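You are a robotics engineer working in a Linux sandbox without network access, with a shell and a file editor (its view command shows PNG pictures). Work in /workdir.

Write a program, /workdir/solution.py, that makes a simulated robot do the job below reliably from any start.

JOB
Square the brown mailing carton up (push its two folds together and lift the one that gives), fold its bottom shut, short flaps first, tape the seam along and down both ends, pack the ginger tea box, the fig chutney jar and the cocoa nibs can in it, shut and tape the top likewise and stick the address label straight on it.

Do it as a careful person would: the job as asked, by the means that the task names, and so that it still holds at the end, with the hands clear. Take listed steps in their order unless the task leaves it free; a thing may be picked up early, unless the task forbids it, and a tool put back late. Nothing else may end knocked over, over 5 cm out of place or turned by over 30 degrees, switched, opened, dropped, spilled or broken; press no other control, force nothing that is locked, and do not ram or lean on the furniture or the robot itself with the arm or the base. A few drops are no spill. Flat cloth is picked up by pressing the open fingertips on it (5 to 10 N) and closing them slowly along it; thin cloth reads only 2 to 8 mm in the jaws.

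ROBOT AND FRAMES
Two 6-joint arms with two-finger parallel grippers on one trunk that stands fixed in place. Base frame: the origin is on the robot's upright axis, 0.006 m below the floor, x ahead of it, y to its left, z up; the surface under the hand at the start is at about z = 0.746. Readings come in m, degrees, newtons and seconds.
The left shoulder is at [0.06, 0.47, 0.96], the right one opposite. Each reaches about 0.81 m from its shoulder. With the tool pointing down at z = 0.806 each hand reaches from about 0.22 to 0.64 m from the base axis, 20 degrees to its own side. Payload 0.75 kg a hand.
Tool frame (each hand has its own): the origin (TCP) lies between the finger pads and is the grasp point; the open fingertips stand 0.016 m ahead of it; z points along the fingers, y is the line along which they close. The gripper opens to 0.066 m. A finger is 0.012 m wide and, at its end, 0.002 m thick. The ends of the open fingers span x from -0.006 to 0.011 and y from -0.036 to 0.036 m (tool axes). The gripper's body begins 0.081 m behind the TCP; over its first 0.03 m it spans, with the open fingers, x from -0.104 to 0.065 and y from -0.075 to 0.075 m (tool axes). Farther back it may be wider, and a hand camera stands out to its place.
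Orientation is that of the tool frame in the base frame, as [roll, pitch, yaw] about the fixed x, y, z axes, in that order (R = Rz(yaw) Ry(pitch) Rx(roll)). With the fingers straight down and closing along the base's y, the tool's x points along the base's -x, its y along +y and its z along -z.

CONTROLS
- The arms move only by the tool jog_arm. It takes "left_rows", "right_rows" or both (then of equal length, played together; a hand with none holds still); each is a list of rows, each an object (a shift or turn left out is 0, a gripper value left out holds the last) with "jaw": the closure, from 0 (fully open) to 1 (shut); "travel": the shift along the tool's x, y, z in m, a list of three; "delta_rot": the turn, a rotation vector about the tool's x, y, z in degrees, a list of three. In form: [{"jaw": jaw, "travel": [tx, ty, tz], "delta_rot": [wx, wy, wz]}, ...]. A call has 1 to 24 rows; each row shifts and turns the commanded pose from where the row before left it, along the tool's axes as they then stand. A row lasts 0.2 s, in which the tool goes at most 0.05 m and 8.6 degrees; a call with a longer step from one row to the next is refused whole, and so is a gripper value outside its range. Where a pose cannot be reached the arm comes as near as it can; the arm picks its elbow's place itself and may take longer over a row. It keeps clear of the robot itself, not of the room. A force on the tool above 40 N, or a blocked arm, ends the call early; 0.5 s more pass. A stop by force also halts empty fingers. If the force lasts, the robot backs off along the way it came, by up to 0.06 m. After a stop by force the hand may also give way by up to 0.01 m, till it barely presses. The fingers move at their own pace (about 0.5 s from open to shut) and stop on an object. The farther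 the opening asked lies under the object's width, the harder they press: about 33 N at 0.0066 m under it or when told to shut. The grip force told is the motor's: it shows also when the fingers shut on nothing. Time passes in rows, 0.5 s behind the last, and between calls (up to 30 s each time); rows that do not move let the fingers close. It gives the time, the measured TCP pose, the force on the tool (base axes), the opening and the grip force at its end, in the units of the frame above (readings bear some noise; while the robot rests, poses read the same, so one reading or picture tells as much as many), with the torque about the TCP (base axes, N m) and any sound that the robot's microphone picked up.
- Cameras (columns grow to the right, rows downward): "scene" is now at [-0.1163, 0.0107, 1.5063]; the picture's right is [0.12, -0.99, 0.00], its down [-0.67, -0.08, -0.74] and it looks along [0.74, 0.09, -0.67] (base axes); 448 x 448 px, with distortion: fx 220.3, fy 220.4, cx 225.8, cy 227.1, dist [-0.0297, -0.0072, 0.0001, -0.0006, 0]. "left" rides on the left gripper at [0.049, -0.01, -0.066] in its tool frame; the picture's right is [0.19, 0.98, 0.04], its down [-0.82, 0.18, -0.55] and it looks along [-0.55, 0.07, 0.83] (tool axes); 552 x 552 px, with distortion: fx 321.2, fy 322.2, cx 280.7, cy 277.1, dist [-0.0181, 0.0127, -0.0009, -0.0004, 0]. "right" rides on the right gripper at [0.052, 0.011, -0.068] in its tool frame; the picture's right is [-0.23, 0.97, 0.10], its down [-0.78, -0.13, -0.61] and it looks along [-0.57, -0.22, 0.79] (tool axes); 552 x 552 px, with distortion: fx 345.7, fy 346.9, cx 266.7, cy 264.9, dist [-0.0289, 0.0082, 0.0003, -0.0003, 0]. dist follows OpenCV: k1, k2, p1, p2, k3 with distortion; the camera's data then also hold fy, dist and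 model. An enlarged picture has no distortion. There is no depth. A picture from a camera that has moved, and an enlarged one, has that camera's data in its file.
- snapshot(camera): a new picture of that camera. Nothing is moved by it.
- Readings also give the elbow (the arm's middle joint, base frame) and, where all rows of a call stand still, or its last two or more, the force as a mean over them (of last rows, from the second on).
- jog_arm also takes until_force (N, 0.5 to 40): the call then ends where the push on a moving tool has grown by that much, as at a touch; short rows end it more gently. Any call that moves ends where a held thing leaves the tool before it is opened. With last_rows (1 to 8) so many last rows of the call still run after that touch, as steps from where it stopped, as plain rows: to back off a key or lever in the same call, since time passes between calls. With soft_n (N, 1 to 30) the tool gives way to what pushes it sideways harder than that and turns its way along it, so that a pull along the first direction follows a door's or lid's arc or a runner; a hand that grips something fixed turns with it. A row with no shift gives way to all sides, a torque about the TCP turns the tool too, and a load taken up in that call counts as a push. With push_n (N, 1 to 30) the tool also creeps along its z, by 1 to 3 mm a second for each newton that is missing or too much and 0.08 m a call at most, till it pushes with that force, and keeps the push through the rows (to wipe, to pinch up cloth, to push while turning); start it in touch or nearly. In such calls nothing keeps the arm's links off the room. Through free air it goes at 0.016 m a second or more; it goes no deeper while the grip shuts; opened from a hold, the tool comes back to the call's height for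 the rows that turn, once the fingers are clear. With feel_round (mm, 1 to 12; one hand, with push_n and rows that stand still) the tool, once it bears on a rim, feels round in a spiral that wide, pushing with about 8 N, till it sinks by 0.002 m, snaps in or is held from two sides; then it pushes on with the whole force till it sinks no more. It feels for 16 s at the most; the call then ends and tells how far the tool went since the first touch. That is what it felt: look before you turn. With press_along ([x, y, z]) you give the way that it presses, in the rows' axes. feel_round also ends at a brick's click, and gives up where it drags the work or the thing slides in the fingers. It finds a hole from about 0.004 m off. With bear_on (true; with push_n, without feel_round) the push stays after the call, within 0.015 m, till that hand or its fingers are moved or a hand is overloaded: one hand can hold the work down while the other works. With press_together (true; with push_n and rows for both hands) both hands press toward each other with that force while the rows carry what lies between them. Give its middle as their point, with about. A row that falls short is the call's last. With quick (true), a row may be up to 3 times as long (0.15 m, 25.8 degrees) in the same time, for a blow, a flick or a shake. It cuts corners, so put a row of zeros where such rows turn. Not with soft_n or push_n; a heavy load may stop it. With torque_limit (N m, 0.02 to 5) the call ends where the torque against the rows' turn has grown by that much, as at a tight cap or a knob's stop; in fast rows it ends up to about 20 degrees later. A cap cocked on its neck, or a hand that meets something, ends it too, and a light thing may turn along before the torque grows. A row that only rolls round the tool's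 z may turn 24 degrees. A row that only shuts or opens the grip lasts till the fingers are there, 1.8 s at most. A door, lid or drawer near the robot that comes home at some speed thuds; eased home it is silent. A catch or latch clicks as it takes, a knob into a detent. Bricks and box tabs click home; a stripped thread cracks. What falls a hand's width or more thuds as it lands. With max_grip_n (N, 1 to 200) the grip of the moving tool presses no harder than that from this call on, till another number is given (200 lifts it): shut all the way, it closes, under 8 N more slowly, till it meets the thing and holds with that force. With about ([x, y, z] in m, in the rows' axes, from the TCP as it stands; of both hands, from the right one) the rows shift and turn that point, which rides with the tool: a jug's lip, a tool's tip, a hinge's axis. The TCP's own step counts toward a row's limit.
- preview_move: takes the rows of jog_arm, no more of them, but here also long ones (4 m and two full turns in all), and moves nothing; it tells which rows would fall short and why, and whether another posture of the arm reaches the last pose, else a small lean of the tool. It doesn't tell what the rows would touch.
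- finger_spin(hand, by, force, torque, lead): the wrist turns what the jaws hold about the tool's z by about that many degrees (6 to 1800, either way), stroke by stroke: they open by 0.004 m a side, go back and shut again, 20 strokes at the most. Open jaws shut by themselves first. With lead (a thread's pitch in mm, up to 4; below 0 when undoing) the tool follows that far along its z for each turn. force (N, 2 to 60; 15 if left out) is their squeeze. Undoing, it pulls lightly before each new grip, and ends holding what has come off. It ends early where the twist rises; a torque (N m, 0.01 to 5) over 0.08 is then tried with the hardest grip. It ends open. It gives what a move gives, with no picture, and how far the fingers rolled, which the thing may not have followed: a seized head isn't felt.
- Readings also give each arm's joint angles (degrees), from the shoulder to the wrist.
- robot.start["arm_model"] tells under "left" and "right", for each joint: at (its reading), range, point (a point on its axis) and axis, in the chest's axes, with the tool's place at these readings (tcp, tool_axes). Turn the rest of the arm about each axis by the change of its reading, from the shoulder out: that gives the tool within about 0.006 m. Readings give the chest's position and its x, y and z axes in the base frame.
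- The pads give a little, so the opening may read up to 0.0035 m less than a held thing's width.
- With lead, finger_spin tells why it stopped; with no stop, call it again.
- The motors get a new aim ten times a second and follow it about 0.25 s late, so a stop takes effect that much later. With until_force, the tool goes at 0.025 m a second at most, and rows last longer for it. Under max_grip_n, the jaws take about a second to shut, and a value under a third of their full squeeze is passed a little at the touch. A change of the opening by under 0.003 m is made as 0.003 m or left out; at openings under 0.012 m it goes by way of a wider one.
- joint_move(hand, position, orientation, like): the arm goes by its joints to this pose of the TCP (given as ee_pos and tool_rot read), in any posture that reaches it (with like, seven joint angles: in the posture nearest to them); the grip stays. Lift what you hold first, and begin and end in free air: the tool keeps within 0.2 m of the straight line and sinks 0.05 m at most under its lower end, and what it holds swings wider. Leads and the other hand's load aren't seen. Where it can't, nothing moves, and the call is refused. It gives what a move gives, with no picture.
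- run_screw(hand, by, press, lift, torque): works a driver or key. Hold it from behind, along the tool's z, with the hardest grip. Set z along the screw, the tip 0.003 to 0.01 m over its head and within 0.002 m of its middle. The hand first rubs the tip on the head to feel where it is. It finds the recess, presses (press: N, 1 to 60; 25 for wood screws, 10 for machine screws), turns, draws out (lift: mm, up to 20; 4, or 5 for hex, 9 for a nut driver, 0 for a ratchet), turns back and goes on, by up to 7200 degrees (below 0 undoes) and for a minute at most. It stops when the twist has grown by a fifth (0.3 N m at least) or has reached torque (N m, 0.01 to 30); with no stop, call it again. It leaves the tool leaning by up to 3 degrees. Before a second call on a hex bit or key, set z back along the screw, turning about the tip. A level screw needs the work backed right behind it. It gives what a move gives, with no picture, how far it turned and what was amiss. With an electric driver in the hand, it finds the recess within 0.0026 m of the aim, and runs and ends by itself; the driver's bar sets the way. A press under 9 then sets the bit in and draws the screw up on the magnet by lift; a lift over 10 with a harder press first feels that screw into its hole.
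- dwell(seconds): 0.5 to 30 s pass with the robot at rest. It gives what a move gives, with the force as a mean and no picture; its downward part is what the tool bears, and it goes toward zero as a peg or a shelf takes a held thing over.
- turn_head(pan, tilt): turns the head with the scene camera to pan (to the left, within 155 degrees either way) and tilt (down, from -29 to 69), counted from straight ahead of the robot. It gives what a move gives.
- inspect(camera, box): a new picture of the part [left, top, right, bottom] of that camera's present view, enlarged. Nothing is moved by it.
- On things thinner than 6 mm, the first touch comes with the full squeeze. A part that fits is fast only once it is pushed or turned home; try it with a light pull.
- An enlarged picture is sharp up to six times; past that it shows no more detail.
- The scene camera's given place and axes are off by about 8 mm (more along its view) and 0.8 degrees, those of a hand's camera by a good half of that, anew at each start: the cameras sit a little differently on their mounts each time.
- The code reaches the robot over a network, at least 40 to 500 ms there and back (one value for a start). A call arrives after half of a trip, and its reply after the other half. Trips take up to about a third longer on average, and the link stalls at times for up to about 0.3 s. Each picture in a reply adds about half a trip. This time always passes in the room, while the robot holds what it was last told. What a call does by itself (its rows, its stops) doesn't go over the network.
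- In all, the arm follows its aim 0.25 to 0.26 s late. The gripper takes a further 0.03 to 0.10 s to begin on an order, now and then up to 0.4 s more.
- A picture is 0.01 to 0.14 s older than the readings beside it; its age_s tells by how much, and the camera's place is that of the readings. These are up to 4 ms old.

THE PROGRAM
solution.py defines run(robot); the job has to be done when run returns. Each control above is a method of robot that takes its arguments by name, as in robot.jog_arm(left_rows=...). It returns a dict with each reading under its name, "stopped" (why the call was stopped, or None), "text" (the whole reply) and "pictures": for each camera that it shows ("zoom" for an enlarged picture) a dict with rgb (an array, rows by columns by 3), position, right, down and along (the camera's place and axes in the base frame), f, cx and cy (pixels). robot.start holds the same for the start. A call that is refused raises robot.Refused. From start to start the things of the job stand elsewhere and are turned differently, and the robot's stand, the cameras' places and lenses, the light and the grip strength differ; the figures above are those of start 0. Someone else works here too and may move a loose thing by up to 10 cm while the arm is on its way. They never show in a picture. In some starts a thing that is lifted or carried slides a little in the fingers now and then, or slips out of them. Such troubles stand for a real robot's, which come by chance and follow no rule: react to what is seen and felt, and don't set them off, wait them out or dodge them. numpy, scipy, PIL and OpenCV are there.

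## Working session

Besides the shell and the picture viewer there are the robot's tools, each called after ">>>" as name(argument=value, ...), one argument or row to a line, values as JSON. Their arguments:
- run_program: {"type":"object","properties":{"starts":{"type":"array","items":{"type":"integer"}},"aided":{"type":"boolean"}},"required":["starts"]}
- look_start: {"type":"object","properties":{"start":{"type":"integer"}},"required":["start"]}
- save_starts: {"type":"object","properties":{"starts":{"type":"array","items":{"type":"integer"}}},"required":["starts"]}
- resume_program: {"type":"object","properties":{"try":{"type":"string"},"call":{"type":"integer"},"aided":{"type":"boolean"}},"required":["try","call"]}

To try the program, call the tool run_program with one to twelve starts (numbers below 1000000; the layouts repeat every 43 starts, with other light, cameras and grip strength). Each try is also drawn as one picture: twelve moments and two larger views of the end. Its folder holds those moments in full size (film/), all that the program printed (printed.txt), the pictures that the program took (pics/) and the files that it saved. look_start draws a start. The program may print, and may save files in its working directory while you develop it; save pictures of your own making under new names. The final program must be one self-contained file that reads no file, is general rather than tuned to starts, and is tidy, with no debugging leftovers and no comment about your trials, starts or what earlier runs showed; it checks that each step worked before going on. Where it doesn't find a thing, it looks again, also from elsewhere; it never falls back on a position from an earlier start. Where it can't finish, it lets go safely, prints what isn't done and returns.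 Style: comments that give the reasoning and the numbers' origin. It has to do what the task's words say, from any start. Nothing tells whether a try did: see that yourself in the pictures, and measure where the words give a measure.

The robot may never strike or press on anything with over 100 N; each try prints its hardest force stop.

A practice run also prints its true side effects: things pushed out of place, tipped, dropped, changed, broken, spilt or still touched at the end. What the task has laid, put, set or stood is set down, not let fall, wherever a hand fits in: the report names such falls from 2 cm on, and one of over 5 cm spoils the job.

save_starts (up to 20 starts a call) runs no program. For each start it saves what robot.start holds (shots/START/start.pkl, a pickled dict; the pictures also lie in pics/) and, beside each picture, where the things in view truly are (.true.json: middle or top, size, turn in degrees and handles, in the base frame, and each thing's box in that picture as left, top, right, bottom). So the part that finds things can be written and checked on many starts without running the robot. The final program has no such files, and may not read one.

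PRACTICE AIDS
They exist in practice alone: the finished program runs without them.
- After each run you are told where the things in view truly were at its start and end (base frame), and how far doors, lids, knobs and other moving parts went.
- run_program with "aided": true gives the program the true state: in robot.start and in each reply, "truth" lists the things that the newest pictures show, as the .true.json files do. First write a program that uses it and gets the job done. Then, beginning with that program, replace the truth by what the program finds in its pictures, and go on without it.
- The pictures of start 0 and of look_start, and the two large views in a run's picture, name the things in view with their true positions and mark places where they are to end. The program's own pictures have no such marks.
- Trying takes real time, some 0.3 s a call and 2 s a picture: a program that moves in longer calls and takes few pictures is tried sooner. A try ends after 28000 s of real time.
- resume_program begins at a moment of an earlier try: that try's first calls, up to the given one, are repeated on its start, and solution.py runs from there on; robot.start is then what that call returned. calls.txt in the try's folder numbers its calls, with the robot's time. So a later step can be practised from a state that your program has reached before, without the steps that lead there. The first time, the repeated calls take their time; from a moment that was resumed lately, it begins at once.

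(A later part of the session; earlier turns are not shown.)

```bash
cd /workdir && cat src/8_plan.py; cat tools/lab.py; cat dev/go.py
```

```text
# -------------------------------------------------------------------- choosing where to work

def points_in(blocks):
    return np.vstack([pose @ lattice(*[np.linspace(-h, h, 2 + int(h / .017)) for h in half])
                      for pose, half in blocks])


def gap_to(blocks, balls):
    return (distance_to(blocks, balls[:, :3]) - balls[:, 3]).min(initial=1)


def swept_by(arm, path, *bulk):
    middles, radii = arm.balls(path, *bulk)
    return np.vstack([np.column_stack([posture, radii]) for posture in middles])


def in_way(thing, balls):
    return gap_to(thing.blocks(), balls) < .008


def apart(a, b):
    """How far two places are from each other; a turn counts like the way of the carton's end."""
    return norm(a.p - b.p) + END * np.radians(abs(wrapped(a.yaw - b.yaw)))


def best_spot(scene, spots, cost, foot, shapes, needs, enough):
    """The spot for the carton with the most room and reach to spare, less its cost.

    Given in the spot's frame, the points `foot` have to be on the table and the blocks `shapes`
    have to be free; each of `needs` is an arm, the ways of which it has to manage one, its jaws'
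    width and its load. Loose things in the way only count against a spot, as they can be moved.
    Gives the pose, its margin, and the balls that carton and arms take up near the table.
    """
    loose = {scene.gun: .014, **{good: .0015 for good in scene.goods}}
    fixed, body = scene.blocks(scene.carton, *loose), points_in(shapes)
    best = SimpleNamespace(score=-1, margin=-1)
    for spot in sorted(spots, key=cost):
        least, points = max(best.score + cost(spot), -.002), spot @ body
        if least >= enough:
            break
        margin = min(enough, scene.on_table(spot @ foot) + .01, distance_to(fixed, points).min() + .01,
                     distance_to(BODY, points[body[:, 2] > .02]).min(initial=1))
        balls = [np.column_stack([points, np.zeros(len(points))])]
        for arm, ways, width, load in needs:
            if margin > least:
                choice = arm.choose(spot @ ways, BODY + fixed, enough=enough, width=width, load=load)
                margin = min(margin, choice.margin)
                balls.append(swept_by(arm, choice.path, width, load))
        if margin > least:
            balls = np.vstack(balls)
            balls = balls[balls[:, 2] - balls[:, 3] < scene.table + .11]
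            score = margin - cost(spot) - sum(bother for thing, bother in loose.items() if in_way(thing, balls))
            if score > best.score:
                best = SimpleNamespace(pose=spot, score=score, margin=margin, balls=balls)
    if best.margin < -.002:
        raise Trouble('there is no spot with room enough to work on the carton')
    return best


def rolling_needs(arms, start, roll, end, part=slice(None)):
    return [(arm, [way[part] for way in ways], width, NOTHING)
            for arm, ways, width in zip(arms, rolling(start @ roll[0], end @ roll[1], roll[2]), (WIDE, 0))]


def working_spot(scene):
    """Where the standing carton is folded, taped, turned over, packed and labelled. The tape gun
    leaves the least choice: it needs the seam some 0.17 m to the left of the right shoulder."""
    left, right = arms = scene.rig.arms
    grasp, needs = SAGGED, []
    for rim in (BOTTOM_UP, UPRIGHT):
        needs += [(right, [sum(taping(rim, grasp).values(), [])], .022, carried(GUN_BALLS, grasp)),
                  (left, cornering(rim), 0, NOTHING), (left, straddling(rim), WIDE, NOTHING)]
        needs += [(arm, ways, WIDE, NOTHING) for arm, ways in zip(arms * 2, folding(rim))]
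    needs += rolling_needs(arms, Pose(), STAND_UP, Pose(), slice(-5, None))
    needs += rolling_needs(arms, Pose(), LAY_DOWN, ON_ITS_SIDE) + rolling_needs(arms, ON_ITS_SIDE, SET_UPRIGHT, Pose())
    needs += [(right, [packing(good.name, packing_grasps(good)[0])], WIDE, NOTHING) for good in scene.goods]
    needs += [(left, [labelling(PINCHES[0])], 0, NOTHING)]
    spots = [standing((x, y, scene.table), yaw) for x, y, yaw in
             lattice(np.arange(.32, .47, .015), np.arange(-.32, -.1, .015), range(-96, -60, 4))]
    # The gun may be laid aside for a time, but in the end it needs its own place again.
    right_end = lattice((END,), (-SIDE, 0, SIDE), (.03,))
    spots = [spot for spot in spots if distance_to(scene.gun.blocks(), spot @ right_end).min() > .03]
    peels = [swept_by(left, left.choose([scene.feeder.pose @ way], BODY).path, 0, NOTHING)
             for pinch in PINCHES for way in peeling(pinch)]

    @functools.cache
    def crowding(spot):
        """By how much the carton would be in the way of the hand that takes the label."""
        carton = [block(spot, (-END, -SIDE, 0), (END, SIDE, UPRIGHT + 2 * CARD))]
        return max(0, .006 - max(gap_to(carton, balls) for balls in peels))

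    return best_spot(scene, spots, crowding, lattice((-END, END), (-SIDE, SIDE), (0,)),
                     [block(Pose(), (-END, -SIDE - .02, 0), (END, TUBE - .015, .18))], needs, AMPLE)


def dragging(x, angles=((90, 0), (180, 0), (0, 0), (0, 20))):
    """Ways to press on the flat carton, which is 0.008 m thick at its left fold and 0.012 m
    from its first crease on."""
    hands = [touching((x, 0, ramp(x, (-.08, .04), (.008, .012))), tool(*hand), HEEL, -6 * Z) for hand in angles]
    return [[above(pose, .09), pose] for pose in hands]


def opening_spot(scene, bother):
    """Where the flat carton can be squared up, and then be taken between the hands: where it is,
    unless it can slide straight to a spot that is better by more than `bother`."""
    here, flat, arms = scene.carton.pose, flat_room(None), scene.rig.arms
    fixed, body = scene.feeder.blocks() + scene.leaflet.blocks(), points_in(flat)

    def swept(spot):
        return np.vstack([pose @ body for pose in here.toward(spot, (0, .33, .66, 1))])

    def cost(spot):
        # A tightly folded arm is so stiff that its hand jams on the table.
        span = norm(spot @ raising(FLAT)[1] @ (-HAND * Z) - arms[1].shoulder.p)
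        return .4 * max(0, .28 - span) + (0 if spot is here else bother + .03 * apart(spot, here))

    least = min(.006, distance_to(fixed, here @ body).min() - .001)
    spots = [standing(here.p + (x, y, 0), yaw)
             for x, y, yaw in lattice(np.arange(-.12, .1, .015), np.arange(-.09, .22, .015), range(-104, -75, 7))]
    spots = [here] + [spot for spot in spots if distance_to(fixed, swept(spot)).min() > least]
    needs = [(arm, [way], WIDE, NOTHING) for arm, way in zip(arms, opening())]
    needs += rolling_needs(arms, Pose(X * .015), STAND_UP, Pose(), slice(4))
    best = best_spot(scene, spots, cost, lattice((-END, END + .05), (-WALL / 2, WALL / 2), (0,)),
                     flat + [block(Pose(), (-END - .06, -TUBE, .05), (END + WIDTH, TUBE, WIDTH))], needs, .013)
    best.balls = np.vstack([best.balls, np.pad(swept(best.pose), ((0, 0), (0, 1)))])
    return best


def places_for(scene, good, keep_clear, work):
    """Free places for an article, outside the balls `keep_clear` and a finger's room from the other
    goods. Those come first from which the right hand can pack it into a carton at `work`."""
    right, others = scene.rig.right, scene.blocks(good)
    goods = [part for other in scene.goods if other is not good for part in other.blocks()]
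    carton = [block(work, (-END, -SIDE, 0), (END, SIDE, UPRIGHT + FLAP))]
    radius = norm(good.blocks()[0][1][:2]) if good.turned else good.seen.width / 2
    ranked = []
    for point in lattice(np.arange(.24, .66, .02), np.arange(-.6, .4, .02), (scene.table,)):
        column = point + np.outer((0, .03, .06), Z)
        place = standing(point, atan2(*(point - right.shoulder.p)[1::-1]))
        if (scene.on_table([point]) > .03 and distance_to(BODY + others, column).min() > radius + .02
                and distance_to(goods, column).min() > radius + .04 and gap_to(good.blocks(place), keep_clear) > .02):
            far = norm(point - right.shoulder.p)
            margin = -1 if far > .72 else right.choose(place @ descents(packing_grasps(good)), width=WIDE, load=NOTHING,
                                                       blocks=BODY + carton + scene.blocks(good, scene.carton)).margin
            ranked.append((.001 * far - np.clip(margin, .003, .015), place))
    ranked.sort(key=lambda entry: entry[0])
    return [place @ standing(ZERO, yaw) for _, place in ranked for yaw in range(0, 360, 180 if good.turned else 60)]


def place_for_gun(scene, keep_clear):
    """The nearest free place for the tape gun, outside the balls `keep_clear`."""
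    gun, others = scene.gun, BODY + scene.blocks(scene.gun)
    body, foot = points_in(gun_room(None)), np.array([ROLL, ROLLER, HANDLE])
    places = [standing(gun.pose.p + (x, y, 0), gun.pose.yaw + yaw)
              for x, y, yaw in lattice(np.arange(-.2, .21, .025), np.arange(-.25, .11, .025), range(-180, 180, 20))]
    for place in sorted(places, key=lambda place: apart(place, gun.pose)):
        if (scene.on_table(place @ foot) > .005 and distance_to(others, place @ body).min() > .02
                and gap_to(gun.blocks(place), keep_clear) > .018
                and scene.rig.right.choose(place @ gun_ways(), others, width=WIDE).margin > .008):
            return place
    raise Trouble('there is no free place for the tape gun')
import sys,time,pickle; sys.path.insert(0,'/workdir/tools'); import dry
globals().update({k:v for k,v in dry.load().items() if k[:2]!='__' and k!='print'})
ALL='16 2 43 44 89 90 91 92 93 51 9 96 97 55'.split()
def cal(st):
    z,p,R,off=pickle.load(open(f'/tmp/cal{st}.pkl','rb')); return z,Pose(p,R)
def zoom(D,fix,P,r):
    w=View(D['scene'],fix); u,v=w.project(P); h=w.focal*r/((P-w.camera.p)@w.camera.R[:,2]); return View(dry.synth(D,[u-h,v-h,u+h,v+h]),fix)
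def sheet(ims,cols,size=None,out='/tmp/m.png'):
    ims=[cv2.resize(i,(size,size),interpolation=cv2.INTER_AREA) if size else i for i in ims]; ims+=[0*ims[0]]*(-len(ims)%cols)
    cv2.imwrite(out,np.vstack([np.hstack(ims[i:i+cols]) for i in range(0,len(ims),cols)])[...,::-1])
def plane(view,F,half,n=448,tick=.02):
    a=np.linspace(-half,half,n); G=np.stack([*np.meshgrid(a,-a),np.zeros((n,n))],-1)
    im=cv2.remap(view.rgb,view.project(F@G).astype(np.float32),None,1)
    for x in np.arange(-20,21)*tick:
        for y in np.arange(-20,21)*tick: cv2.circle(im,(round((x+half)/2/half*(n-1)),round((half-y)/2/half*(n-1))),3 if x==y==0 else 1,(0,255,0),-1)
    return im
def why(a,way,blocks=None,other=None,**bulk):
    out=[]
    for bend in(1,-1):
        q,m=a.solve(way,bend); span=norm(a.links(q)[1]-a.shoulder.p,axis=1); mo=q-a.offset; tl=np.minimum(mo-JOINT_LOW,JOINT_HIGH-mo); i,j=np.unravel_index(tl.argmin(),tl.shape); c=a.clearance(q,BODY if blocks is None else blocks,other,**bulk)
        out.append((min(m,c.min()),f'bend{bend:+d} span {span.max():.3f}@{span.argmax()} joint{j+1} left {tl.min():.0f}@{i} q5 {np.abs(q[:,4]).min():.0f}@{np.abs(q[:,4]).argmin()} leap {np.abs(np.diff(q,axis=0)).max(initial=0):.0f} clear {c.min():.3f}@{c.argmin()}'))
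    return max(out)[1]
import glob,json,re
def view_at(R,n,seat=None):
    calls=[int(l.split()[0]) for l in open(R+'/calls.txt') if l.split()[-1]=='inspect']; f=sorted(glob.glob(R+'/pics/*_zoom.png'),key=lambda f:int(f.split('/')[-1].split('_')[0]))
    assert len(calls)==len(f),(len(calls),len(f)); f=f[calls.index(n)]; d=json.load(open(f[:-3]+'json')); d['rgb']=cv2.imread(f)[...,::-1].copy(); v=View(d)
    if seat: v.camera=v.camera@seat
    return v
def job_of(R,k=1): return loads(open(glob.glob(R+'/ck%02d_*'%k)[0],'rb').read(),None)[0]

FITS = []; OUT = []; _print = print; _run = run
def print(*a, **k):
    f = io.StringIO(); _print(*a, **k, file=f); open('log.txt', 'a').write(f.getvalue())
    if VERBOSE or str(a[0]).startswith(('Try', 'Stop', 'The', 'Trace', 'TROUBLE')): _print(*a, **k)
def fp(p): return '(%.3f %.3f %.0f)' % (*p.p[:2], p.yaw)
def carton_truth(robot):
    T = robot.T; c = T['carton']; o = 'true tilt %s yaw %s ' % (c['tilt'], c['yaw'])
    if 'back wall' in T: o += 'mid %s ' % np.round((vec(*c['centre']) + T['back wall']['centre']) / 2, 3)
    return o + ' '.join('%s=%.0f' % (''.join(w[0] for w in k.split()), t['now']) for k, t in sorted(T.items()) if 'now' in t and t['n'] >= robot.n - 1)
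def instrument(robot):
    look, fit, enter = Scene.look, Outline.fit, Job.enter
    def f(s, views):
        r = fit(s, views)
        if s.half[0] < .2 and not _G.get('DRY'):
            for i, v in enumerate(views):
                cv2.imwrite('fit%03d_%s.jpg' % (robot.n, s.model.__name__), drawn(s, v)[..., ::-1]); v.__dict__.pop('edges', 0); v.__dict__.pop('tints', 0)
            if r.quality < .76: FITS.append((robot.n, s.model, s.frame, {k: (m - h, m + h) for k, m, h in zip(s.names, s.middle, s.half)}, views, dict(robot.T)))
        return r
    def l(s, thing, frame, *a, **k):
        r = look(s, thing, frame, *a, **k)
        o = '  %d look %s%s q%.2f %s moved %s %s' % (robot.n, thing.model.__name__, '(hand)' * bool(k.get('arm')), r.quality, fp(r.pose), mm(r.pose.p - frame.p)[:2], ' '.join('%s=%.3g' % (n, getattr(r, n)) for n in thing.sizes if np.ptp(thing.sizes[n])))
        try:
            if thing.name == 'carton': o += '\n        ' + carton_truth(robot)
            elif thing.name == 'label': t = robot.T['address label']; o += ' true %s %s %s' % (t['centre'], t['yaw'], t['foot_top_z'])
            else: p, y, z = truth_of(robot.T, thing.name); o += ' err %s %.0f %s' % (mm(r.pose.p - p)[:2], wrapped(r.pose.yaw - y, 180) * bool(thing.turned), z or '')
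        except KeyError: pass
        print(o); return r
    def e(s, arm, ways, width=None, touched=(), enough=AMPLE):
        c = arm.choose(ways, BODY + s.scene.blocks(*touched), enough=enough, width=width)
        if c.margin < .012 or VERBOSE: print('  %d enter %s %.3f #%d %s %s' % (robot.n, arm.side, c.margin, ways.index(c.way), np.round(c.path[0]), [f.name for f in traceback.extract_stack()][-3:-1]))
        return enter(s, arm, ways, width, touched, enough)
    Scene.look, Outline.fit, Job.enter = l, f, e
    gauge, roll_tape, spot = Job.gauge_gun, Job.roll_tape, best_spot
    def g(s):
        gauge(s); d = SAGGED @ s.grasp.inverse(); print('  %d gauge: roller moved %s lean %.0f | grip %s true %s' % (robot.n, mm(d @ ROLLER - ROLLER), atan2(s.grasp.R[0, 2], -s.grasp.R[2, 2]), robot.last.get('right_finger_force'), gun_truth(s)))
    def rt(s, run, inward, *a, **k):
        try: d = None; r = roll_tape(s, run, inward, *a, **k); d = s.notches if r else None; return r
        finally:
            o = ''
            if inward[0] or d is None: s.scene.zoom(s.right.pose.p + .17 * lattice(*[(-1, 1)] * 3) - .1 * Z); o = gun_truth(s)
            print('  %d rolled %s harder %s' % (robot.n, mm(s.scene.carton.pose.inverse() @ (s.right.pose @ s.right.point)), d), o, 'w%.1f' % (1000 * s.right.width))
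    def b(scene, *a):
        t = time.process_time(); r = spot(scene, *a); print('  spot %s %.3f %s %.0fs' % (fp(r.pose), r.margin, [g.name[:3] for g in scene.goods + [scene.gun] if in_way(g, r.balls)], time.process_time() - t)); return r
    Job.gauge_gun, Job.roll_tape, _G['best_spot'] = g, rt, b
    grip, felt = Job.grip, Arm.felt
    def fe(s, d): r = 9 if _G.get('DRY') else felt(s, d); print('  %d felt %.1f' % (robot.n, r)); return r
    Arm.felt = fe
    def gr(s, arm, thing, *a):
        print('  %d grip %s off %s' % (robot.n, arm.side, mm(arm.pose.p - arm.aim.p)), end=' ')
        try: grip(s, arm, thing, *a)
        finally: print('width %.1f' % (1000 * arm.width))
    Job.grip = gr
    down = Scene.taped_down
    def td(s): r = down(s); print('  %d taped down %.3f' % (robot.n, r)); return 1 if _G.get('DRY') else r
    Scene.taped_down = td
    if _G.get('DRY'): dry_patch(robot)
def dry_patch(robot):
    Scene.sight = lambda s, thing, arm=None: SimpleNamespace(**{**vars(thing.seen), 'quality': 1})
    Outline.fit = lambda s, v: SimpleNamespace(pose=s.frame, quality=float(s.frame.p[1] < -.08), **{k: v for k, v in s.values(0 * s.half).items() if k not in ('x', 'y', 'yaw')})
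    Job.grip = lambda s, arm, thing, w, f: s.rig.jaws(arm, w, f)
    strip = Job.lay_strip; Job.lay_strip = lambda s: strip(s) or True
    see, count = Job.see_flaps, itertools.count()
    def sf(s): r = see(s); r.near = r.far = 50 * bool(next(count) % 3); return r
    Job.see_flaps = sf
    jaws = Rig.jaws; Rig.jaws = lambda s, arm, w, *a: jaws(s, arm, max(w, arm.width) if len(arm.load) else w, *a); _G['TRIES'] = 1
def run(robot):
    global traceback; import traceback, zlib
    robot = Spy(robot); first = 0
    if 'STATE' in _G: job, robot.n, robot.T, first = loads(zlib.decompress(base64.b64decode(STATE)), robot)
    else: job = Job(robot)
    if _G.get('DRY'):
        if not first:
            job.scene = loads(open('/tmp/scene%s.pkl' % robot._r.st, 'rb').read(), robot); job.rig = job.scene.rig; job.left, job.right = job.rig.arms; first = 1; job.scene.widen_table()
        for a in job.rig.arms: robot._r.q[a.side] = a.motors; robot._r.cmd[a.side] = a.as_told(a.motors); robot._r.w[a.side] = a.width
    instrument(robot)
    if 'before' in _G: before(job, robot)
    def traced(step):
        try: step()
        except Trouble as e: print('TROUBLE n=%d %s: %s' % (robot.n, ' '.join(f.name for f in traceback.extract_tb(e.__traceback__)[1:] if len(f.name) > 2), e)); raise
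    k = name = None
    try:
        for k, (name, step) in list(enumerate(job.stages(), -1))[first + bool(first):LAST + 2]:
            print('== %d %s n=%d t=%.0f' % (k, name, robot.n, robot.t)); job.persist(lambda: traced(step), TRIES)
            open('ck%02d_%d.pkl' % (k + 1, robot.n), 'wb').write(dumps((job, robot.n, robot.T, k + 1)))
        if 'extra' in _G: extra(job, robot)
        print('The end')
    except Trouble as e: print('Stopped in', k, name)
    except Exception: print(traceback.format_exc())
    open('fits.pkl', 'wb').write(dumps(FITS)); pickle.dump(LOG, open('log.pkl', 'wb'))
LAST = 99; TRIES = 5; VERBOSE = 'STATE' in _G
```

```bash
cd /workdir && cat src/2_arms.py
```

```text
# -------------------------------------------------------------------------------------- arms

# The chain of the arm model: the upper arm is cranked, and the three wrist axes meet in a point.
UPPER_ARM, CRANK, FOREARM, HAND = .3058, 11.24, .3, .1998
JOINT_LOW = vec(-175, -104, 2, -175, -105, -175)
JOINT_HIGH = vec(175, 70, 160, 175, 126, 175)
# How the soft joints lag behind their motors' aim: stiffness (N m / rad), the angle that
# friction holds back, and per m of lever of the arm's own weight, the droop and further friction.
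STIFFNESS = vec(150, 265, 227, 78, 37, 10)
FRICTION = vec(.19, .25, .46, .24, .26, .2)
DROOP, DRAG = vec(0, 2, 1.25, 5, 3, 0), vec(0, 1.4, 0, 0, 0, 0)

# The fingers end in an edge along the tool's x: its middle, and its corners on the hand's slim
# and bulky sides. Then the back of a shut finger, 0.02 m from its end.
TIP, HEEL, TOE = vec(.003, 0, .016), vec(.009, 0, .016), vec(-.003, 0, .016)
KNUCKLE = vec(.005, .011, -.004)
WIDE, AMPLE = .066, .02
NOTHING = np.zeros((0, 4))
# The hand as balls (x, y, z, radius): the rail, the camera, the housing on the bulky side with
# its bracket, the motor. Then one finger, with y counted outwards from its pad.
HAND_BALLS = np.array([(.002, y, -.086, .027) for y in (-.055, -.028, 0, .028, .055)] + [
    (.052, 0, -.08, .022), (-.09, 0, -.118, .035), (-.045, 0, -.12, .025),
    (0, 0, -.125, .036), (0, 0, -.165, .04), (0, 0, -.2, .045)])
FINGER_BALLS = np.array([(.003, .002, .011, .005), (.003, .005, -.004, .01),
                         (.003, .009, -.025, .016), (.002, .01, -.052, .026)])
# The robot's own plate with the foot of each arm on it, and then the mast of its head.
BASE = [block(Pose(), (-.2, -.61, .75), (.182, .61, .835))] + [
    block(Pose((.06, y, .8)), (-half, -half, 0), (half, half, height))
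    for y in (.47, -.47) for half, height in ((.075, .12), (.055, .19))]
BODY = BASE + [block(Pose(), (-.3, -.1, .8), (-.02, .1, 1.65))]


class Arm:
    """One arm: its kinematics, its bulk and what its motors were last told."""

    def __init__(self, side):
        self.side = side
        sign = 1 if side == 'left' else -1
        self.mirror = vec(-sign, 1, 1, -sign, 1, -sign)
        self.told = Pose((.06, .47 * sign, .96))
        self.read = np.zeros(6)         # the last readings
        self.motors = np.zeros(6)       # the angles that the motors aim at
        self.anchored = False           # whether these are known for sure
        self.q = np.zeros(6)            # the true angles that this is meant to give
        self.slide = np.zeros(6)        # which way each joint last moved, -1 to 1
        self.push = ZERO
        self.width = WIDE               # the jaws' opening as read
        self.correct()
        self.hold()

    def correct(self, offset=0, foot=Pose(), seat=Pose()):
        """Notes the true angles less the readings, and how the arm and its camera truly sit."""
        self.offset, self.shoulder, self.seat = offset, self.told @ foot, seat

    def hold(self, balls=NOTHING, weight=0, middle=ZERO, point=TIP, give=0):
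        """Notes what the hand carries (tool frame), the point with which it then pushes, and how
        far a push twists it between the jaws (rad / N m); the other way round it wedges tight."""
        self.load, self.weight, self.middle, self.point, self.give = balls, weight, middle, point, give

    def links(self, q):
        """Elbow, wrist, the tool's axes and the six joint axes, for one posture or many."""
        waist = self.shoulder.R @ turn('z', q[..., 0])
        elbow = self.shoulder.p + waist @ turn('y', q[..., 1] + CRANK) @ Z * UPPER_ARM
        fore = waist @ turn('y', q[..., 1] + q[..., 2]) @ turn('z', q[..., 3])
        R = fore @ turn('y', q[..., 4]) @ turn('z', q[..., 5])
        axes = np.stack([waist @ Z, waist @ Y, waist @ Y, fore @ Z, fore @ Y, R @ Z], -2)
        return elbow, elbow + fore @ Z * FOREARM, R, axes

    def pose_at(self, q):
        _, wrist, R, _ = self.links(q)
        return Pose(wrist + R @ Z * HAND, R)

    @property
    def aim(self):
        """Where the hand is meant to be."""
        return self.pose_at(self.q).shifted(ZERO, self.push)

    @property
    def pose(self):
        """Where the hand is."""
        return self.pose_at(self.read + self.offset)

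    @property
    def height(self):
        """Of the point with which it pushes."""
        return (self.pose @ self.point)[2]

    def as_told(self, q):
        """The pose that the robot itself takes these angles to give."""
        return self.told @ self.shoulder.inverse() @ self.pose_at(q)

    def camera(self, told, read):
        """Where the hand's camera truly was, from its told place at these readings."""
        return self.pose_at(read + self.offset) @ self.as_told(read).inverse() @ told @ self.seat

    def travel_left(self, q):
        motors = q - self.offset
        return np.minimum(motors - JOINT_LOW, JOINT_HIGH - motors).min(-1)

    def solve(self, poses, bend):
        """The postures along a way, elbow up and with the wrist bent to the side `bend` (1 or -1).
        With them, how far the way keeps from a stretched arm, a joint's end and a straight wrist
        (where two joints whirl), on the scale of a clearance: 2 mm for a degree."""
        R = self.shoulder.R.T @ np.array([pose.R for pose in poses])
        x, y, z = (self.shoulder.inverse() @ np.array([pose.p for pose in poses]) - R[..., 2] * HAND).T
        span = np.sqrt(x * x + y * y + z * z)
        slope, waist = atan2(np.hypot(x, y), z), atan2(y, x)
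        upper, lower = (np.degrees(np.arccos(np.clip((a * a + span * span - b * b) / (2 * a * span), -1, 1)))
                        for a, b in ((UPPER_ARM, FOREARM), (FOREARM, UPPER_ARM)))
        W = turn('y', -slope - lower) @ turn('z', -waist) @ R
        q = np.column_stack([waist, slope - upper - CRANK, upper + lower + CRANK,
                             atan2(bend * W[:, 1, 2], bend * W[:, 0, 2]),
                             bend * atan2(np.hypot(W[:, 0, 2], W[:, 1, 2]), W[:, 2, 2]),
                             atan2(bend * W[:, 2, 1], -bend * W[:, 2, 0])])
        leap = np.abs(np.diff(q, axis=0)).max(initial=0)
        angle = min(self.travel_left(q).min() - 2, .7 * (np.abs(q[:, 4]).min() - 4), 130 - leap)
        return q, min(.002 * angle, .595 - span.max())

    def balls(self, q, width=None, load=None):
        """Middles and radii of the balls round the load, fingers, hand, forearm and upper arm."""
        elbow, wrist, R, _ = self.links(np.atleast_2d(q))
        finger = FINGER_BALLS + vec(0, (self.width if width is None else width) / 2, 0, 0)
        hand = np.vstack([self.load if load is None else load,
                          finger, finger * vec(1, -1, 1, 1), HAND_BALLS])
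        along = np.linspace(.2, 1, 5)[:, None]
        middles = [wrist[:, None] + (hand[:, :3] + Z * HAND) @ R.transpose(0, 2, 1),
                   wrist[:, None] + (elbow - wrist)[:, None] * along,
                   elbow[:, None] + (self.shoulder.p - elbow)[:, None] * along[:3]]
        return np.concatenate(middles, 1), np.r_[hand[:, 3], np.full(8, .045)]

    def clearance(self, q, blocks, other=None, **bulk):
        """For each posture, the gap to the blocks, to the other arm and to its own links."""
        middles, radii = self.balls(q, **bulk)
        # The last eleven balls are the wrist and the links: four adjoin the hand, and one the foot.
        gap = (distance_to(blocks, middles) - radii)[:, :-1].min(1)
        pairs = [(middles[:, :-11], radii[:-11], middles[:, -7:], radii[-7:] - .01)]
        if other:
            pairs.append((middles, radii, *other.balls(other.q)))
        for a, ra, b, rb in pairs:
            apart = np.sqrt(((a[:, :, None] - b[:, None]) ** 2).sum(-1)) - ra[:, None] - rb
            gap = np.minimum(gap, apart.min((1, 2)))
        return gap

    def choose(self, ways, blocks, other=None, enough=AMPLE, **bulk):
        """Of several ways (lists of poses) the first with enough to spare in reach and room, or else
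        the one with the most: its margin, the way and its postures."""
        best = None
        for way in ways:
            options = [self.solve(way, bend) for bend in (1, -1)]
            for path, margin in sorted(options, key=lambda option: np.abs(option[0][0] - self.q).max()):
                if best is None or margin > best.margin:
                    margin = min(margin, self.clearance(path, blocks, other, **bulk).min(), AMPLE)
                    if best is None or margin > best.margin:
                        best = SimpleNamespace(margin=margin, way=way, path=path)
            if best.margin >= enough:
                break
        return best

    def lag(self, q, push):
        """By how much the joints rest short of their motors' aim."""
        elbow, wrist, R, axes = self.links(q)
        origins = np.array([self.shoulder.p, self.shoulder.p, elbow, wrist, wrist, wrist])
        pushing, bearing = (np.cross(axes, wrist + R @ (Z * HAND + point) - origins) @ force
                            for point, force in ((self.point, push), (self.middle, Z * self.weight)))
        flex = (pushing + bearing) / STIFFNESS + vec(0, 0, 0, 0, 0, self.give * max(pushing[5], 0))
        lever = (np.outer([1.6, 1.6, 0, 0, 0, 0], elbow - self.shoulder.p)
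                 + np.outer([1.2, 1.2, 1.2, 0, 0, 0], wrist - elbow) + R @ Z * .05)
        lever = np.cross(axes, lever) @ Z
        return np.degrees(flex) + DROOP * lever + (FRICTION + DRAG * abs(lever)) * self.slide

    def felt(self, direction):
        """The push that way, by the lag of the last joint: it is the softest, with the least friction."""
        free, pushing = (self.lag(self.q, push)[5] for push in (ZERO, direction))
        return (self.motors[5] - self.read[5] - free) / (pushing - free)

    def lead(self, q, push):
        """Notes the next posture and gives the motors' aim that makes up for the joints' lag."""
        # Friction takes its full value within a tenth of a degree.
        self.slide = np.clip(self.slide + 10 * (q - self.q), -1, 1)
        self.q, self.push = q, push
        return q - self.offset + self.lag(q, push)

    def row(self, motors):
        """The jog_arm row that takes the commanded pose on to these angles."""
        step = self.pose_at(self.motors).inverse() @ self.pose_at(motors)
        self.motors = motors
        return {'travel': step.p.tolist(), 'delta_rot': twist_of(step.R).tolist()}

    def rows_between(self, a, b):
        """How many rows a step takes, a little under jog_arm's 0.05 m and 8.6 degrees each."""
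        step = self.pose_at(a).inverse() @ self.pose_at(b)
        return max(norm(step.p) / .045, norm(twist_of(step.R)) / 7.8, np.abs(b - a).max() / 9)

    def restart(self):
        """After a stop, the robot commands about the pose that it has measured."""
        self.motors, self.q = self.read, self.read + self.offset
        self.slide, self.push, self.anchored = np.zeros(6), ZERO, False


class Rig:
    """Moves the two arms."""

    def __init__(self, robot):
        self.robot = robot
        self.arms = self.left, self.right = Arm('left'), Arm('right')
        self.sounds = ''
        self.dice = np.random.default_rng(0)
        self.note(robot.start)
        for arm in self.arms:
            arm.restart()

    def other(self, arm):
        return self.right if arm is self.left else self.left

    def note(self, reply):
        for arm in self.arms:
            if arm.side + '_joint angles' in reply:
                arm.read = np.delete(reply[arm.side + '_joint angles'], 2) * arm.mirror
                arm.width = reply[arm.side + '_grip_width']
        self.sounds += ''.join(line for line in reply['text'].splitlines() if 'heard' in line)
        return reply

    def call(self, control, **arguments):
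        try:
            return self.note(getattr(self.robot, control)(**arguments))
        except self.robot.Refused as refusal:
            raise Trouble(f'{control} was refused: {refusal}') from None

    def anchor(self, arm):
        """Rows are relative; a joint_move on the spot makes the commanded pose a known one.
        Close by the other arm it is refused, and has to wait."""
        motors = arm.read + arm.lag(arm.read + arm.offset, ZERO)
        pose, q = arm.as_told(motors), arm.read + arm.offset
        with contextlib.suppress(Trouble):
            self.call('joint_move', hand=arm.side, position=pose.p.tolist(),
                      orientation=Rotation.from_matrix(pose.R).as_euler('xyz', degrees=True).tolist(),
                      like=np.insert(motors * arm.mirror, 2, 0).tolist())
            arm.motors, arm.q, arm.push, arm.anchored = motors, q, ZERO, True

    def play(self, paths, width=None, **options):
        """Plays {arm: [(posture, push), ...]} together, an entry a row where the limits allow."""
        rows = {arm: [] for arm in paths}
        for entries in zip(*paths.values()):
            legs = [(arm, arm.motors, arm.lead(*entry)) for arm, entry in zip(paths, entries)]
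            parts = 1 + int(max(arm.rows_between(a, b) for arm, a, b in legs))
            for arm, a, b in legs:
                rows[arm] += [arm.row(a + (b - a) * (k + 1) / parts) for k in range(parts)]
        if width is not None:
            for arm in paths:
                rows[arm][0]['jaw'] = float(np.clip(1 - width / WIDE, 0, 1))
        for first in range(0, max(map(len, rows.values())), 24):
            reply = self.call('jog_arm', **options,
                              **{arm.side + '_rows': rows[arm][first:first + 24] for arm in paths})
            if reply['stopped']:
                for arm in paths:
                    arm.restart()
                raise Trouble(f'a move was stopped: {reply["stopped"]}')
            if 'out of reach' in reply['text']:
                break
        if 'out of reach' in reply['text'] or any(np.abs(arm.read - arm.motors).max() > 25 for arm in paths):
            for arm in paths:
                arm.restart()
                self.anchor(arm)
            raise Astray('an arm could not follow its way')

    def trace(self, ways, step=.02, width=None):
        """Takes {arm: [pose, ...]} along straight lines, in step; `step` is the way per row."""
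        lines = {arm: [arm.aim] for arm in ways}
        for poses in zip(*ways.values()):
            legs = [(lines[arm][-1], pose) for arm, pose in zip(ways, poses)]
            # A turn counts like the way of a point 0.15 m out; a push grows by 3 N a row at most.
            count = 1 + int(max(max(norm(b.p - a.p) / step, norm(b.push - a.push) / 3,
                                    norm(twist_of(a.R.T @ b.R)) / min(6, 380 * step))
                                for a, b in legs))
            for arm, (a, b) in zip(ways, legs):
                lines[arm] += a.toward(b, np.arange(1, count + 1) / count)
        paths = {}
        for arm, line in lines.items():
            path, margin = arm.solve(line, np.sign(arm.q[4]))
            if margin < -.006:
                raise Trouble(f'the {arm.side} arm cannot reach along its way')
            paths[arm] = [(q, pose.push) for q, pose in zip(path, line)][1:]
        self.play(paths, width)

    def go(self, arm, *poses, **how):
        self.trace({arm: poses}, **how)

    def both(self, pairs, **how):
        self.trace(dict(zip(self.arms, zip(*pairs))), **how)

    def jaws(self, arm, width, force=200):
        self.play({arm: [(arm.q, arm.push)]}, width, max_grip_n=force)

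    def ease(self, arm):
        """Stops making up for the elbow's friction: on a stretched arm it reads as half of the 40 N that end a move."""
        arm.slide[2] = 0
        self.play({arm: [(arm.q, arm.push)]})

    def route(self, arm, goal, blocks):
        """A clear path by the joints: straight, or else by way of one raised posture near each end."""
        def line(a, b):
            return np.linspace(a, b, 2 + int(np.abs((b - a) * vec(2, 2, 2, 1, 1, 1)).max() / 5))

        def gaps(path):
            return arm.clearance(path, blocks, self.other(arm))

        # Keep 2.5 cm off everything; near an end that is closer, no closer than that end.
        ends = np.array([arm.q, goal])
        end_gaps = gaps(ends) - .003

        def clear(a, b):
            path = line(a, b)
            from_ends = np.abs(path[:, None] - ends).max(-1)
            return (gaps(path) > np.minimum(.025, (end_gaps + .0007 * from_ends).min(1))).all()

        if clear(*ends):
            return list(ends)
        exits = [[end] for end in ends]
        for spread in (6, 12, 20, 30, 45):
            for end, found in zip(ends, exits):
                for _ in range(10):
                    via = end + spread * (self.dice.normal(size=6) * vec(1, .5, .7, 1, 1, 1)
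                                          - vec(0, 1, 0, 0, 0, 0))
                    if arm.travel_left(via) > 5 and via[2] > 25 and via[1] > -50 and clear(end, via):
                        found.append(via)
            ways = sorted(([arm.q, a, b, goal] for a, b in itertools.product(*exits)),
                          key=lambda way: norm(np.diff(way, axis=0), axis=1).sum())
            for way in ways[:20] + ways[20::1 + len(ways) // 40]:
                if clear(way[1], way[2]):
                    return way
        raise Trouble(f'the {arm.side} arm finds no clear way')

    def travel(self, arm, goal, blocks, width=None, tries=3):
        """Takes the arm to a posture through free air, easing in and out; slower with a load."""
        if len(arm.load) and width is not None:
            raise Trouble(f'the {arm.side} hand is not free')
        if not arm.anchored:
            self.anchor(arm)
        corners = self.route(arm, goal, blocks)
        fine = np.vstack([np.linspace(a, b, 8) for a, b in zip(corners, corners[1:])])
        length = np.cumsum([0] + [arm.rows_between(a, b) for a, b in zip(fine, fine[1:])])
        time = np.linspace(0, 1, 3 + int(length[-1] * (2.2 if len(arm.load) else 1.4)))[1:]
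        done = (time - np.sin(2 * np.pi * time) / 20) * length[-1]
        path = np.column_stack([ramp(done, length, joint) for joint in fine.T])
        try:
            self.play({arm: [(q, ZERO) for q in path]}, width)
        except Astray:
            # Where the wrist passes through straight, the robot may lose track; go on from there.
            if tries == 1:
                raise
            self.travel(arm, goal, blocks, width, tries - 1)
```

```bash
cd /workdir && grep -n "== 4" -A40 runs/111_start191/log.txt | cut -c1-220; grep spot runs/111_start191/log.txt; grep gauge runs/111_start191/log.txt | cut -c1-200
```

```text
66:== 4 tape the bottom n=204 t=485
67-  205 look standing_carton q0.80 (0.321 -0.211 -78) moved [0 0] skew=91.6 near=46.8 far=42.7
68-        true tilt 90 yaw -78.0 mid [ 0.321 -0.214  0.871] bbf=45 btf=2 bw=90 fbf=50 ftf=0 lbf=87 ltf=-0 lw=90 rbf=87
69-  209 look standing_carton q0.80 (0.321 -0.211 -78) moved [0 0] skew=91.9 near=49.2 far=42.8
70-        true tilt 90 yaw -78.0 mid [ 0.321 -0.214  0.871] bbf=45 btf=2 bw=90 fbf=50 ftf=0 lbf=87 ltf=-0 lw=90 rbf=87
71-  215 look standing_carton q0.79 (0.321 -0.213 -80) moved [1 2] skew=91.6 near=45.5 far=42.5
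72-        true tilt 90 yaw -80.0 mid [ 0.321 -0.217  0.871] bbf=45 btf=1 bw=90 fbf=50 ftf=0 lbf=87 ltf=-0 lw=90 rbf=87
73-  215 enter right 0.002 #4 [ -4.  21.  86.   0.  73. -53.] ['take_gun', 'hover']
74-  217 look tape_gun(hand) q0.81 (0.494 -0.493 49) moved [2 2]  err [2 2] -0 
75-  218 grip right off [-2 -2  5] width 22.4
76-  225 gauge: roller moved [  7   0 -13] lean 39 | grip 27.5 true h[6 3 1] slope 113 side -1 roller [193  24 174] wall [-109    0]
77-  227 look standing_carton q0.80 (0.324 -0.214 -81) moved [ 3 -1] skew=92 near=47 far=44.4
78-        true tilt 90 yaw -80.0 mid [ 0.321 -0.217  0.871] bbf=45 btf=1 bw=90 fbf=50 ftf=0 lbf=87 ltf=-0 lw=90 rbf=87
79-  228 enter right -0.009 #4 [  43.  -34.  119.  -41.   60. -145.] ['tape', 'lay_strip']
80-TROUBLE n=228 tape lay_strip enter: the right hand has no room or no reach for its way
81-Trying again, as the right hand has no room or no reach for its way.
82-  242 look standing_carton q0.82 (0.320 -0.212 -82) moved [-1  1] skew=92.2 near=48.5 far=48.6
83-        true tilt 90 yaw -81.0 mid [ 0.319 -0.215  0.871] rbf=87
84-  245 look standing_carton q0.82 (0.320 -0.212 -81) moved [0 0] skew=91.9 near=49.1 far=48
85-        true tilt 90 yaw -81.0 mid [ 0.319 -0.215  0.871] bbf=50 btf=0 bw=90 fbf=51 ftf=2 lbf=87 ltf=-0 lw=90 rbf=87
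86-  251 look standing_carton q0.79 (0.322 -0.214 -80) moved [2 1] skew=91.3 near=47.6 far=46.2
87-        true tilt 90 yaw -81.0 mid [ 0.322 -0.218  0.871] bbf=49 btf=1 bw=90 fbf=50 ftf=0 lbf=87 ltf=-0 lw=90 rbf=87
88-  251 enter right 0.005 #4 [ -4.  21.  86.   0.  73. -53.] ['take_gun', 'hover']
89-  253 look tape_gun(hand) q0.81 (0.506 -0.483 50) moved [12  9]  err [3 2] 0 
90-  255 look tape_gun(hand) q0.81 (0.506 -0.483 50) moved [0 0]  err [3 2] 0 
91-  256 grip right off [1 0 4] width 22.4
92-  263 gauge: roller moved [ 11   0 -13] lean 39 | grip 28.1 true h[ 1  1 -1] slope 112 side -2 roller [193  18 174] wall [-109    0]
93-  265 look standing_carton q0.78 (0.325 -0.215 -80) moved [3 0] skew=91.3 near=47.4 far=47.7
94-        true tilt 90 yaw -81.0 mid [ 0.322 -0.218  0.871] bbf=49 btf=1 bw=90 fbf=50 ftf=0 lbf=87 ltf=-0 lw=90 rbf=87
95-  266 enter right -0.015 #4 [  42.  -33.  117.  -40.   61. -146.] ['tape', 'lay_strip']
96-TROUBLE n=266 tape lay_strip enter: the right hand has no room or no reach for its way
97-Trying again, as the right hand has no room or no reach for its way.
98-  271 enter right 0.011 #3 [ -5.  21.  85.   3.  73. -55.] ['let_go', 'put_down']
99-  280 look standing_carton q0.81 (0.321 -0.213 -81) moved [-1  1] skew=91.6 near=49.3 far=48.9
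100-        true tilt 90 yaw -81.0 mid [ 0.32  -0.216  0.871] rbf=87
101-  282 look tape_gun(hand) q0.81 (0.509 -0.479 52) moved [3 5]  err [3 1] 1 
102-  283 grip right off [ 1 -1  6] width 22.8
103-  290 gauge: roller moved [ 11   0 -16] lean 40 | grip 27.8 true h[ 1  2 -1] slope 112 side -3 roller [195  22 173] wall [-108   -1]
104-  292 look standing_carton q0.82 (0.322 -0.214 -82) moved [ 1 -1] skew=91.8 near=49.7 far=37.8
105-        true tilt 90 yaw -81.0 mid [ 0.32  -0.216  0.871] bbf=51 btf=0 bw=90 fbf=52 ftf=1 lbf=87 ltf=-0 lw=90 rbf=87
106-  293 enter right -0.021 #4 [  44.  -33.  116.  -41.   63. -144.] ['tape', 'lay_strip']
  spot (0.320 -0.215 -80) 0.002 ['gin', 'coc', 'fig'] 3s
  spot (0.342 -0.120 -90) 0.013 ['gin', 'fig'] 1s
  spot (0.350 -0.121 -88) 0.013 [] 0s
  77 gauge: roller moved [-1  0 -4] lean 38 | grip 27.3 true h[ 1  3 -2] slope 112 side -6 roller [ 289 -138  187] wall [-32  -1]
  225 gauge: roller moved [  7   0 -13] lean 39 | grip 27.5 true h[6 3 1] slope 113 side -1 roller [193  24 174] wall [-109    0]
  263 gauge: roller moved [ 11   0 -13] lean 39 | grip 28.1 true h[ 1  1 -1] slope 112 side -2 roller [193  18 174] wall [-109    0]
  290 gauge: roller moved [ 11   0 -16] lean 40 | grip 27.8 true h[ 1  2 -1] slope 112 side -3 roller [195  22 173] wall [-108   -1]
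  327 gauge: roller moved [ 3  0 -9] lean 39 | grip 27.5 true h[ 0  3 -2] slope 112 side -4 roller [198   9 183] wall [-109   -2]
  354 gauge: roller moved [ 2  0 -8] lean 38 | grip 27.4 true h[2 3 0] slope 113 side -4 roller [197  16 184] wall [-109   -2]
```

```bash
cd /workdir && cat dev/dev.py; cat tools/x.sh; cat tools/rips.py; cat tools/lb.py
```

```text
# ======================================================================== development only
import pickle, time, io, base64, sys, types
np.set_printoptions(precision=4, suppress=True, linewidth=170)
_G = globals()
class _P(pickle.Pickler):
    def persistent_id(s, o):
        if isinstance(o, Spy): return ('robot',)
        if isinstance(o, (type, types.FunctionType)) and _G.get(o.__name__) is o and o.__module__ == Pose.__module__: return ('g', o.__name__)
def dumps(o):
    f = io.BytesIO(); _P(f, 4).dump(o); return f.getvalue()
def loads(b, robot=None):
    class U(pickle.Unpickler):
        def persistent_load(s, i): return robot if i[0] == 'robot' else _G[i[1]]
    return U(io.BytesIO(b)).load()
class Spy:
    """counts calls, keeps the truth"""
    def __init__(s, robot, n=0):
        s._r, s.n, s.start, s.Refused, s.T, s.t, s.last = robot, n, robot.start, robot.Refused, {}, 0, robot.start
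        s.see(robot.start)
    def see(s, r):
        s.t = r.get('t', s.t)
        if 'left_ee_pos' in r: s.last = r
        for t in r.get('truth') or []: s.T[t['name'].replace('brown mailing ', '').replace('carton ', '')] = dict(t, n=s.n)
        for l in r['text'].split('\n'):
            if 'reach' in l or l and not l.startswith(('left', 'right', 'chest', 'head', 't:', 'taken', 'stops so')) and 'times; it has' not in l: print('   TXT', s.n, l[:160])
        return r
    def __getattr__(s, k):
        if k.startswith('__'): raise AttributeError(k)
        def f(**kw):
            try: r = getattr(s._r, k)(**kw)
            except s.Refused as e: print('   REFUSED', s.n, k, str(e)[:150]); raise
            s.n += 1
            return s.see(r)
        return f
LOG = []; Arm.give = 0; Arm.anchored = True
_play = Rig.play
def _logged_play(s, paths, *a, **k):
    try: return _play(s, paths, *a, **k)
    finally:
        for arm in paths: LOG.append((s.robot.n, arm.side, arm.motors, arm.read, arm.slide, arm.push, arm.q - arm.offset, arm.weight, s.robot.last.get(arm.side + '_force')))
Rig.play = _logged_play
def drawn(o, view):
    im = view.rgb.copy(); m = view.hidden > 0; im[m] = im[m] * .75 + np.uint8([0, 0, 50]); px = view.project(o.corners(o.best, view.camera.p)[1])[0]
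    for _, closed, a, b in o.lines:
        p = px[a:b + 1]; d = np.diff(p, axis=0)
        if not closed or (p[:-1, 1] * d[:, 0] - p[:-1, 0] * d[:, 1]).sum() > 0: cv2.polylines(im, [np.int32(np.clip(p, -2000, 2000) * 16)], False, (0, 255, 0), 1, cv2.LINE_AA, 4)
    return im
def truth_of(T, name):
    """true (place, yaw, sizes) of a thing as the models count them"""
    if name == 'carton':
        y = T['inside']['yaw']; return T['back wall']['centre'] - heading(y) * .1503, y, None
    if name == 'tape gun': t = T['red tape gun']; return t['centre'], t['yaw'], None
    if name == 'label feeder': t = T['address label']; return t['centre'] + .026 * heading(t['yaw'] + 90), t['yaw'], None
    if name == 'leaflet': t = T['leaflet']; return t['centre'] - heading(t['yaw'] + 90) * .092, t['yaw'] + 90, None
    t = T[name]; return t['centre'], t['yaw'], t['size']
SHOTS = []
def shot(job, name, centre, half=.16, models=()):
    """a scene zoom with models [(pose, lines)] drawn on it"""
    v = job.scene.zoom(centre + half * .7 * lattice(*[(-1, 1)] * 3)); im = v.rgb.copy()
    for pose, lines in models:
        for _, l in lines: cv2.polylines(im, [np.int32(np.clip(v.project(pose @ np.array(l, float)), -2000, 2000) * 16)], False, (0, 255, 0), 1, cv2.LINE_AA, 4)
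    cv2.imwrite('s%03d_%s.jpg' % (job.rig.robot.n, name), im[..., ::-1])
    SHOTS.append((job.rig.robot.n, name, v, job.left.pose, job.right.pose, dict(job.rig.robot.T))); open('shots.pkl', 'wb').write(dumps(SHOTS)); return v
def hshot(job, arm, name, target, directions, dist=.22, half=.09):
    """a hand camera's enlarged picture of a point, from one of the (yaw, tilt) directions"""
    ways = [[Pose(target - dist * (tool(y, t + 33) @ Z) - tool(y, t) @ vec(.05, 0, -.067), tool(y, t))] for y, t in directions] + [[Pose(target - dist * (tool(y, t + 33) @ Z) - tool(y, t + 66, 180) @ vec(.05, 0, -.067), tool(y, t + 66, 180))] for y, t in directions]
    if directions: job.enter(arm, ways)
    v = job.scene.hand_view(arm); c = v.project(target) * 520 / len(v.rgb) + 16; h = min(250, max(46, half * v.scale(target))); c = np.clip(c, h, 552 - h)
    im = job.rig.call('inspect', camera=arm.side, box=np.int32([*c - h, *c + h]).tolist())['pictures']['zoom']['rgb']; cv2.imwrite('s%03d_%s.jpg' % (job.rig.robot.n, name), im[..., ::-1])
def ck(job, k, name='x'): open('ck%02d%s_%d.pkl' % (k, name, job.rig.robot.n), 'wb').write(dumps((job, job.rig.robot.n, job.rig.robot.T, k)))
def mm(v): return np.round(1000 * np.asarray(v)).astype(int)
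def gun_truth(job):
    T = job.rig.robot.T; F = job.scene.carton.pose; G = job.right.pose @ job.grasp.inverse(); t = T['red tape gun']
    c = G.inverse() @ vec(*t['centre']); h = G.inverse() @ vec(*t['handles'][0]) - vec(-.094, -.018, 0); r = c + (c - h) * 1.5 * vec(0, 1, 1)
    d = F.R.T @ G.R @ (vec(.094, 0, 0) + c - h)
    return 'h%s slope %.0f side %.0f roller %s wall %s' % (mm(h), atan2(-d[2], d[0]), atan2(d[1], .094), mm(F.inverse() @ (G @ (ROLLER + r))), mm(F.inverse() @ vec(*T['left wall']['centre']))[:2])
def watch(job, rows=8):
    """splits the moves and tells how the carton truly lies after each part"""
    call = Rig.call; F = job.scene.carton.pose; R = job.rig.robot
    def c(s, control, **k):
        if control != 'jog_arm': return call(s, control, **k)
        keys = [n for n in k if n.endswith('_rows')]
        for i in range(0, len(k[keys[0]]), rows):
            r = call(s, control, **{**k, **{n: k[n][i:i + rows] for n in keys}})
            if r['stopped']: break
            cv2.imwrite('w%03d.jpg' % (R.n + 1), job.scene.zoom(F @ lattice((-.16, .16), (-.1, .1), (.03, .25))).rgb[..., ::-1]); T = R.T
            mid = (vec(*T['carton']['centre']) + T['back wall']['centre']) / 2 if T['back wall']['n'] == R.n else vec(*T['carton']['centre']) + heading(T['carton']['yaw'] + 90) * .0765
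            print(R.n, *['%s%s' % (a.side[0], mm(F.inverse() @ (a.pose @ a.point))) for a in job.rig.arms if a.side + '_rows' in keys], 'box', mm(F.inverse() @ mid)[:2], round(T['carton']['yaw'] - F.yaw), T['carton']['tilt'],
                  ' '.join('%s=%.0f' % (''.join(w[0] for w in n.split()), t['now']) for n, t in sorted(T.items()) if 'now' in t and t['n'] == R.n and abs(t['now']) > 3 and n not in ('back wall', 'right wall')), ''.join(l[6:] for l in r['text'].splitlines() if 'heard' in l))
        return r
    Rig.call = c
#!/bin/bash
# x.sh checkpoint [LAST] < extra code: dev build with extra code, and a dry run
cd /workdir; (cat dev/go.py; echo "LAST = ${2:-99}"; cat) > /tmp/x.py; tools/mk.sh /tmp/x.py $1; OMP_NUM_THREADS=1 tools/dry.py 16 | tail -${3:-3}
#!/usr/bin/env python3
import glob,re,sys
for R in sorted(glob.glob('/workdir/runs/%s*'%sys.argv[1])):
    o=''; st=g=e=''
    for l in open(R+'/log.txt'):
        if l.startswith('== '): st=l.split()[1]
        if 'heard' in l: o+=l.split('heard:')[1].replace('rip','r').replace('snap','S').replace(', ','').strip()+'.'
        elif ' felt ' in l: o+='<%s>'%l.split()[-1]; e=None
        elif ' rolled ' in l:
            o+='%s|'%l.split('harder ')[1].split()[0].replace('0','').replace('None','X')
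            if e is None: e=re.sub(' +',' ',l.split('slope')[1].strip()).replace('roller ','').replace('wall ','')
        elif 'gauge:' in l and '|' not in o: o=''; g=l.split()[0]+' g'+l.split('grip ')[1][:2]
        elif 'taped down' in l: print(R[-3:],st,g,o.replace('.|','|').replace('><',' '),e,'=>',l.split()[-1][3:]); o=''
#!/usr/bin/env python3
# lb.py run first last [side]: the hands' logged places in the base frame
import sys,glob; sys.path.insert(0,'/workdir/tools')
from lab import *
R='/workdir/runs/'+sys.argv[1]; job,n,T,k=loads(open(sorted(glob.glob(R+'/ck01*.pkl'))[0],'rb').read(),None)
for n,side,motors,read,slide,push,q,w,force in pickle.load(open(R+'/log.pkl','rb')):
    a=getattr(job,side); q=q+a.offset
    if int(sys.argv[2])<=n<=int(sys.argv[3]) and side.startswith(''.join(sys.argv[4:])): print(n,side[0],np.round(read).astype(int),np.round(1000*(a.pose_at(q)@TIP)).astype(int),'off',np.round(1000*(a.pose_at(read+a.offset)@TIP-a.pose_at(q)@TIP)).astype(int),'P',np.round(push).astype(int),'F',np.round(force).astype(int))
```

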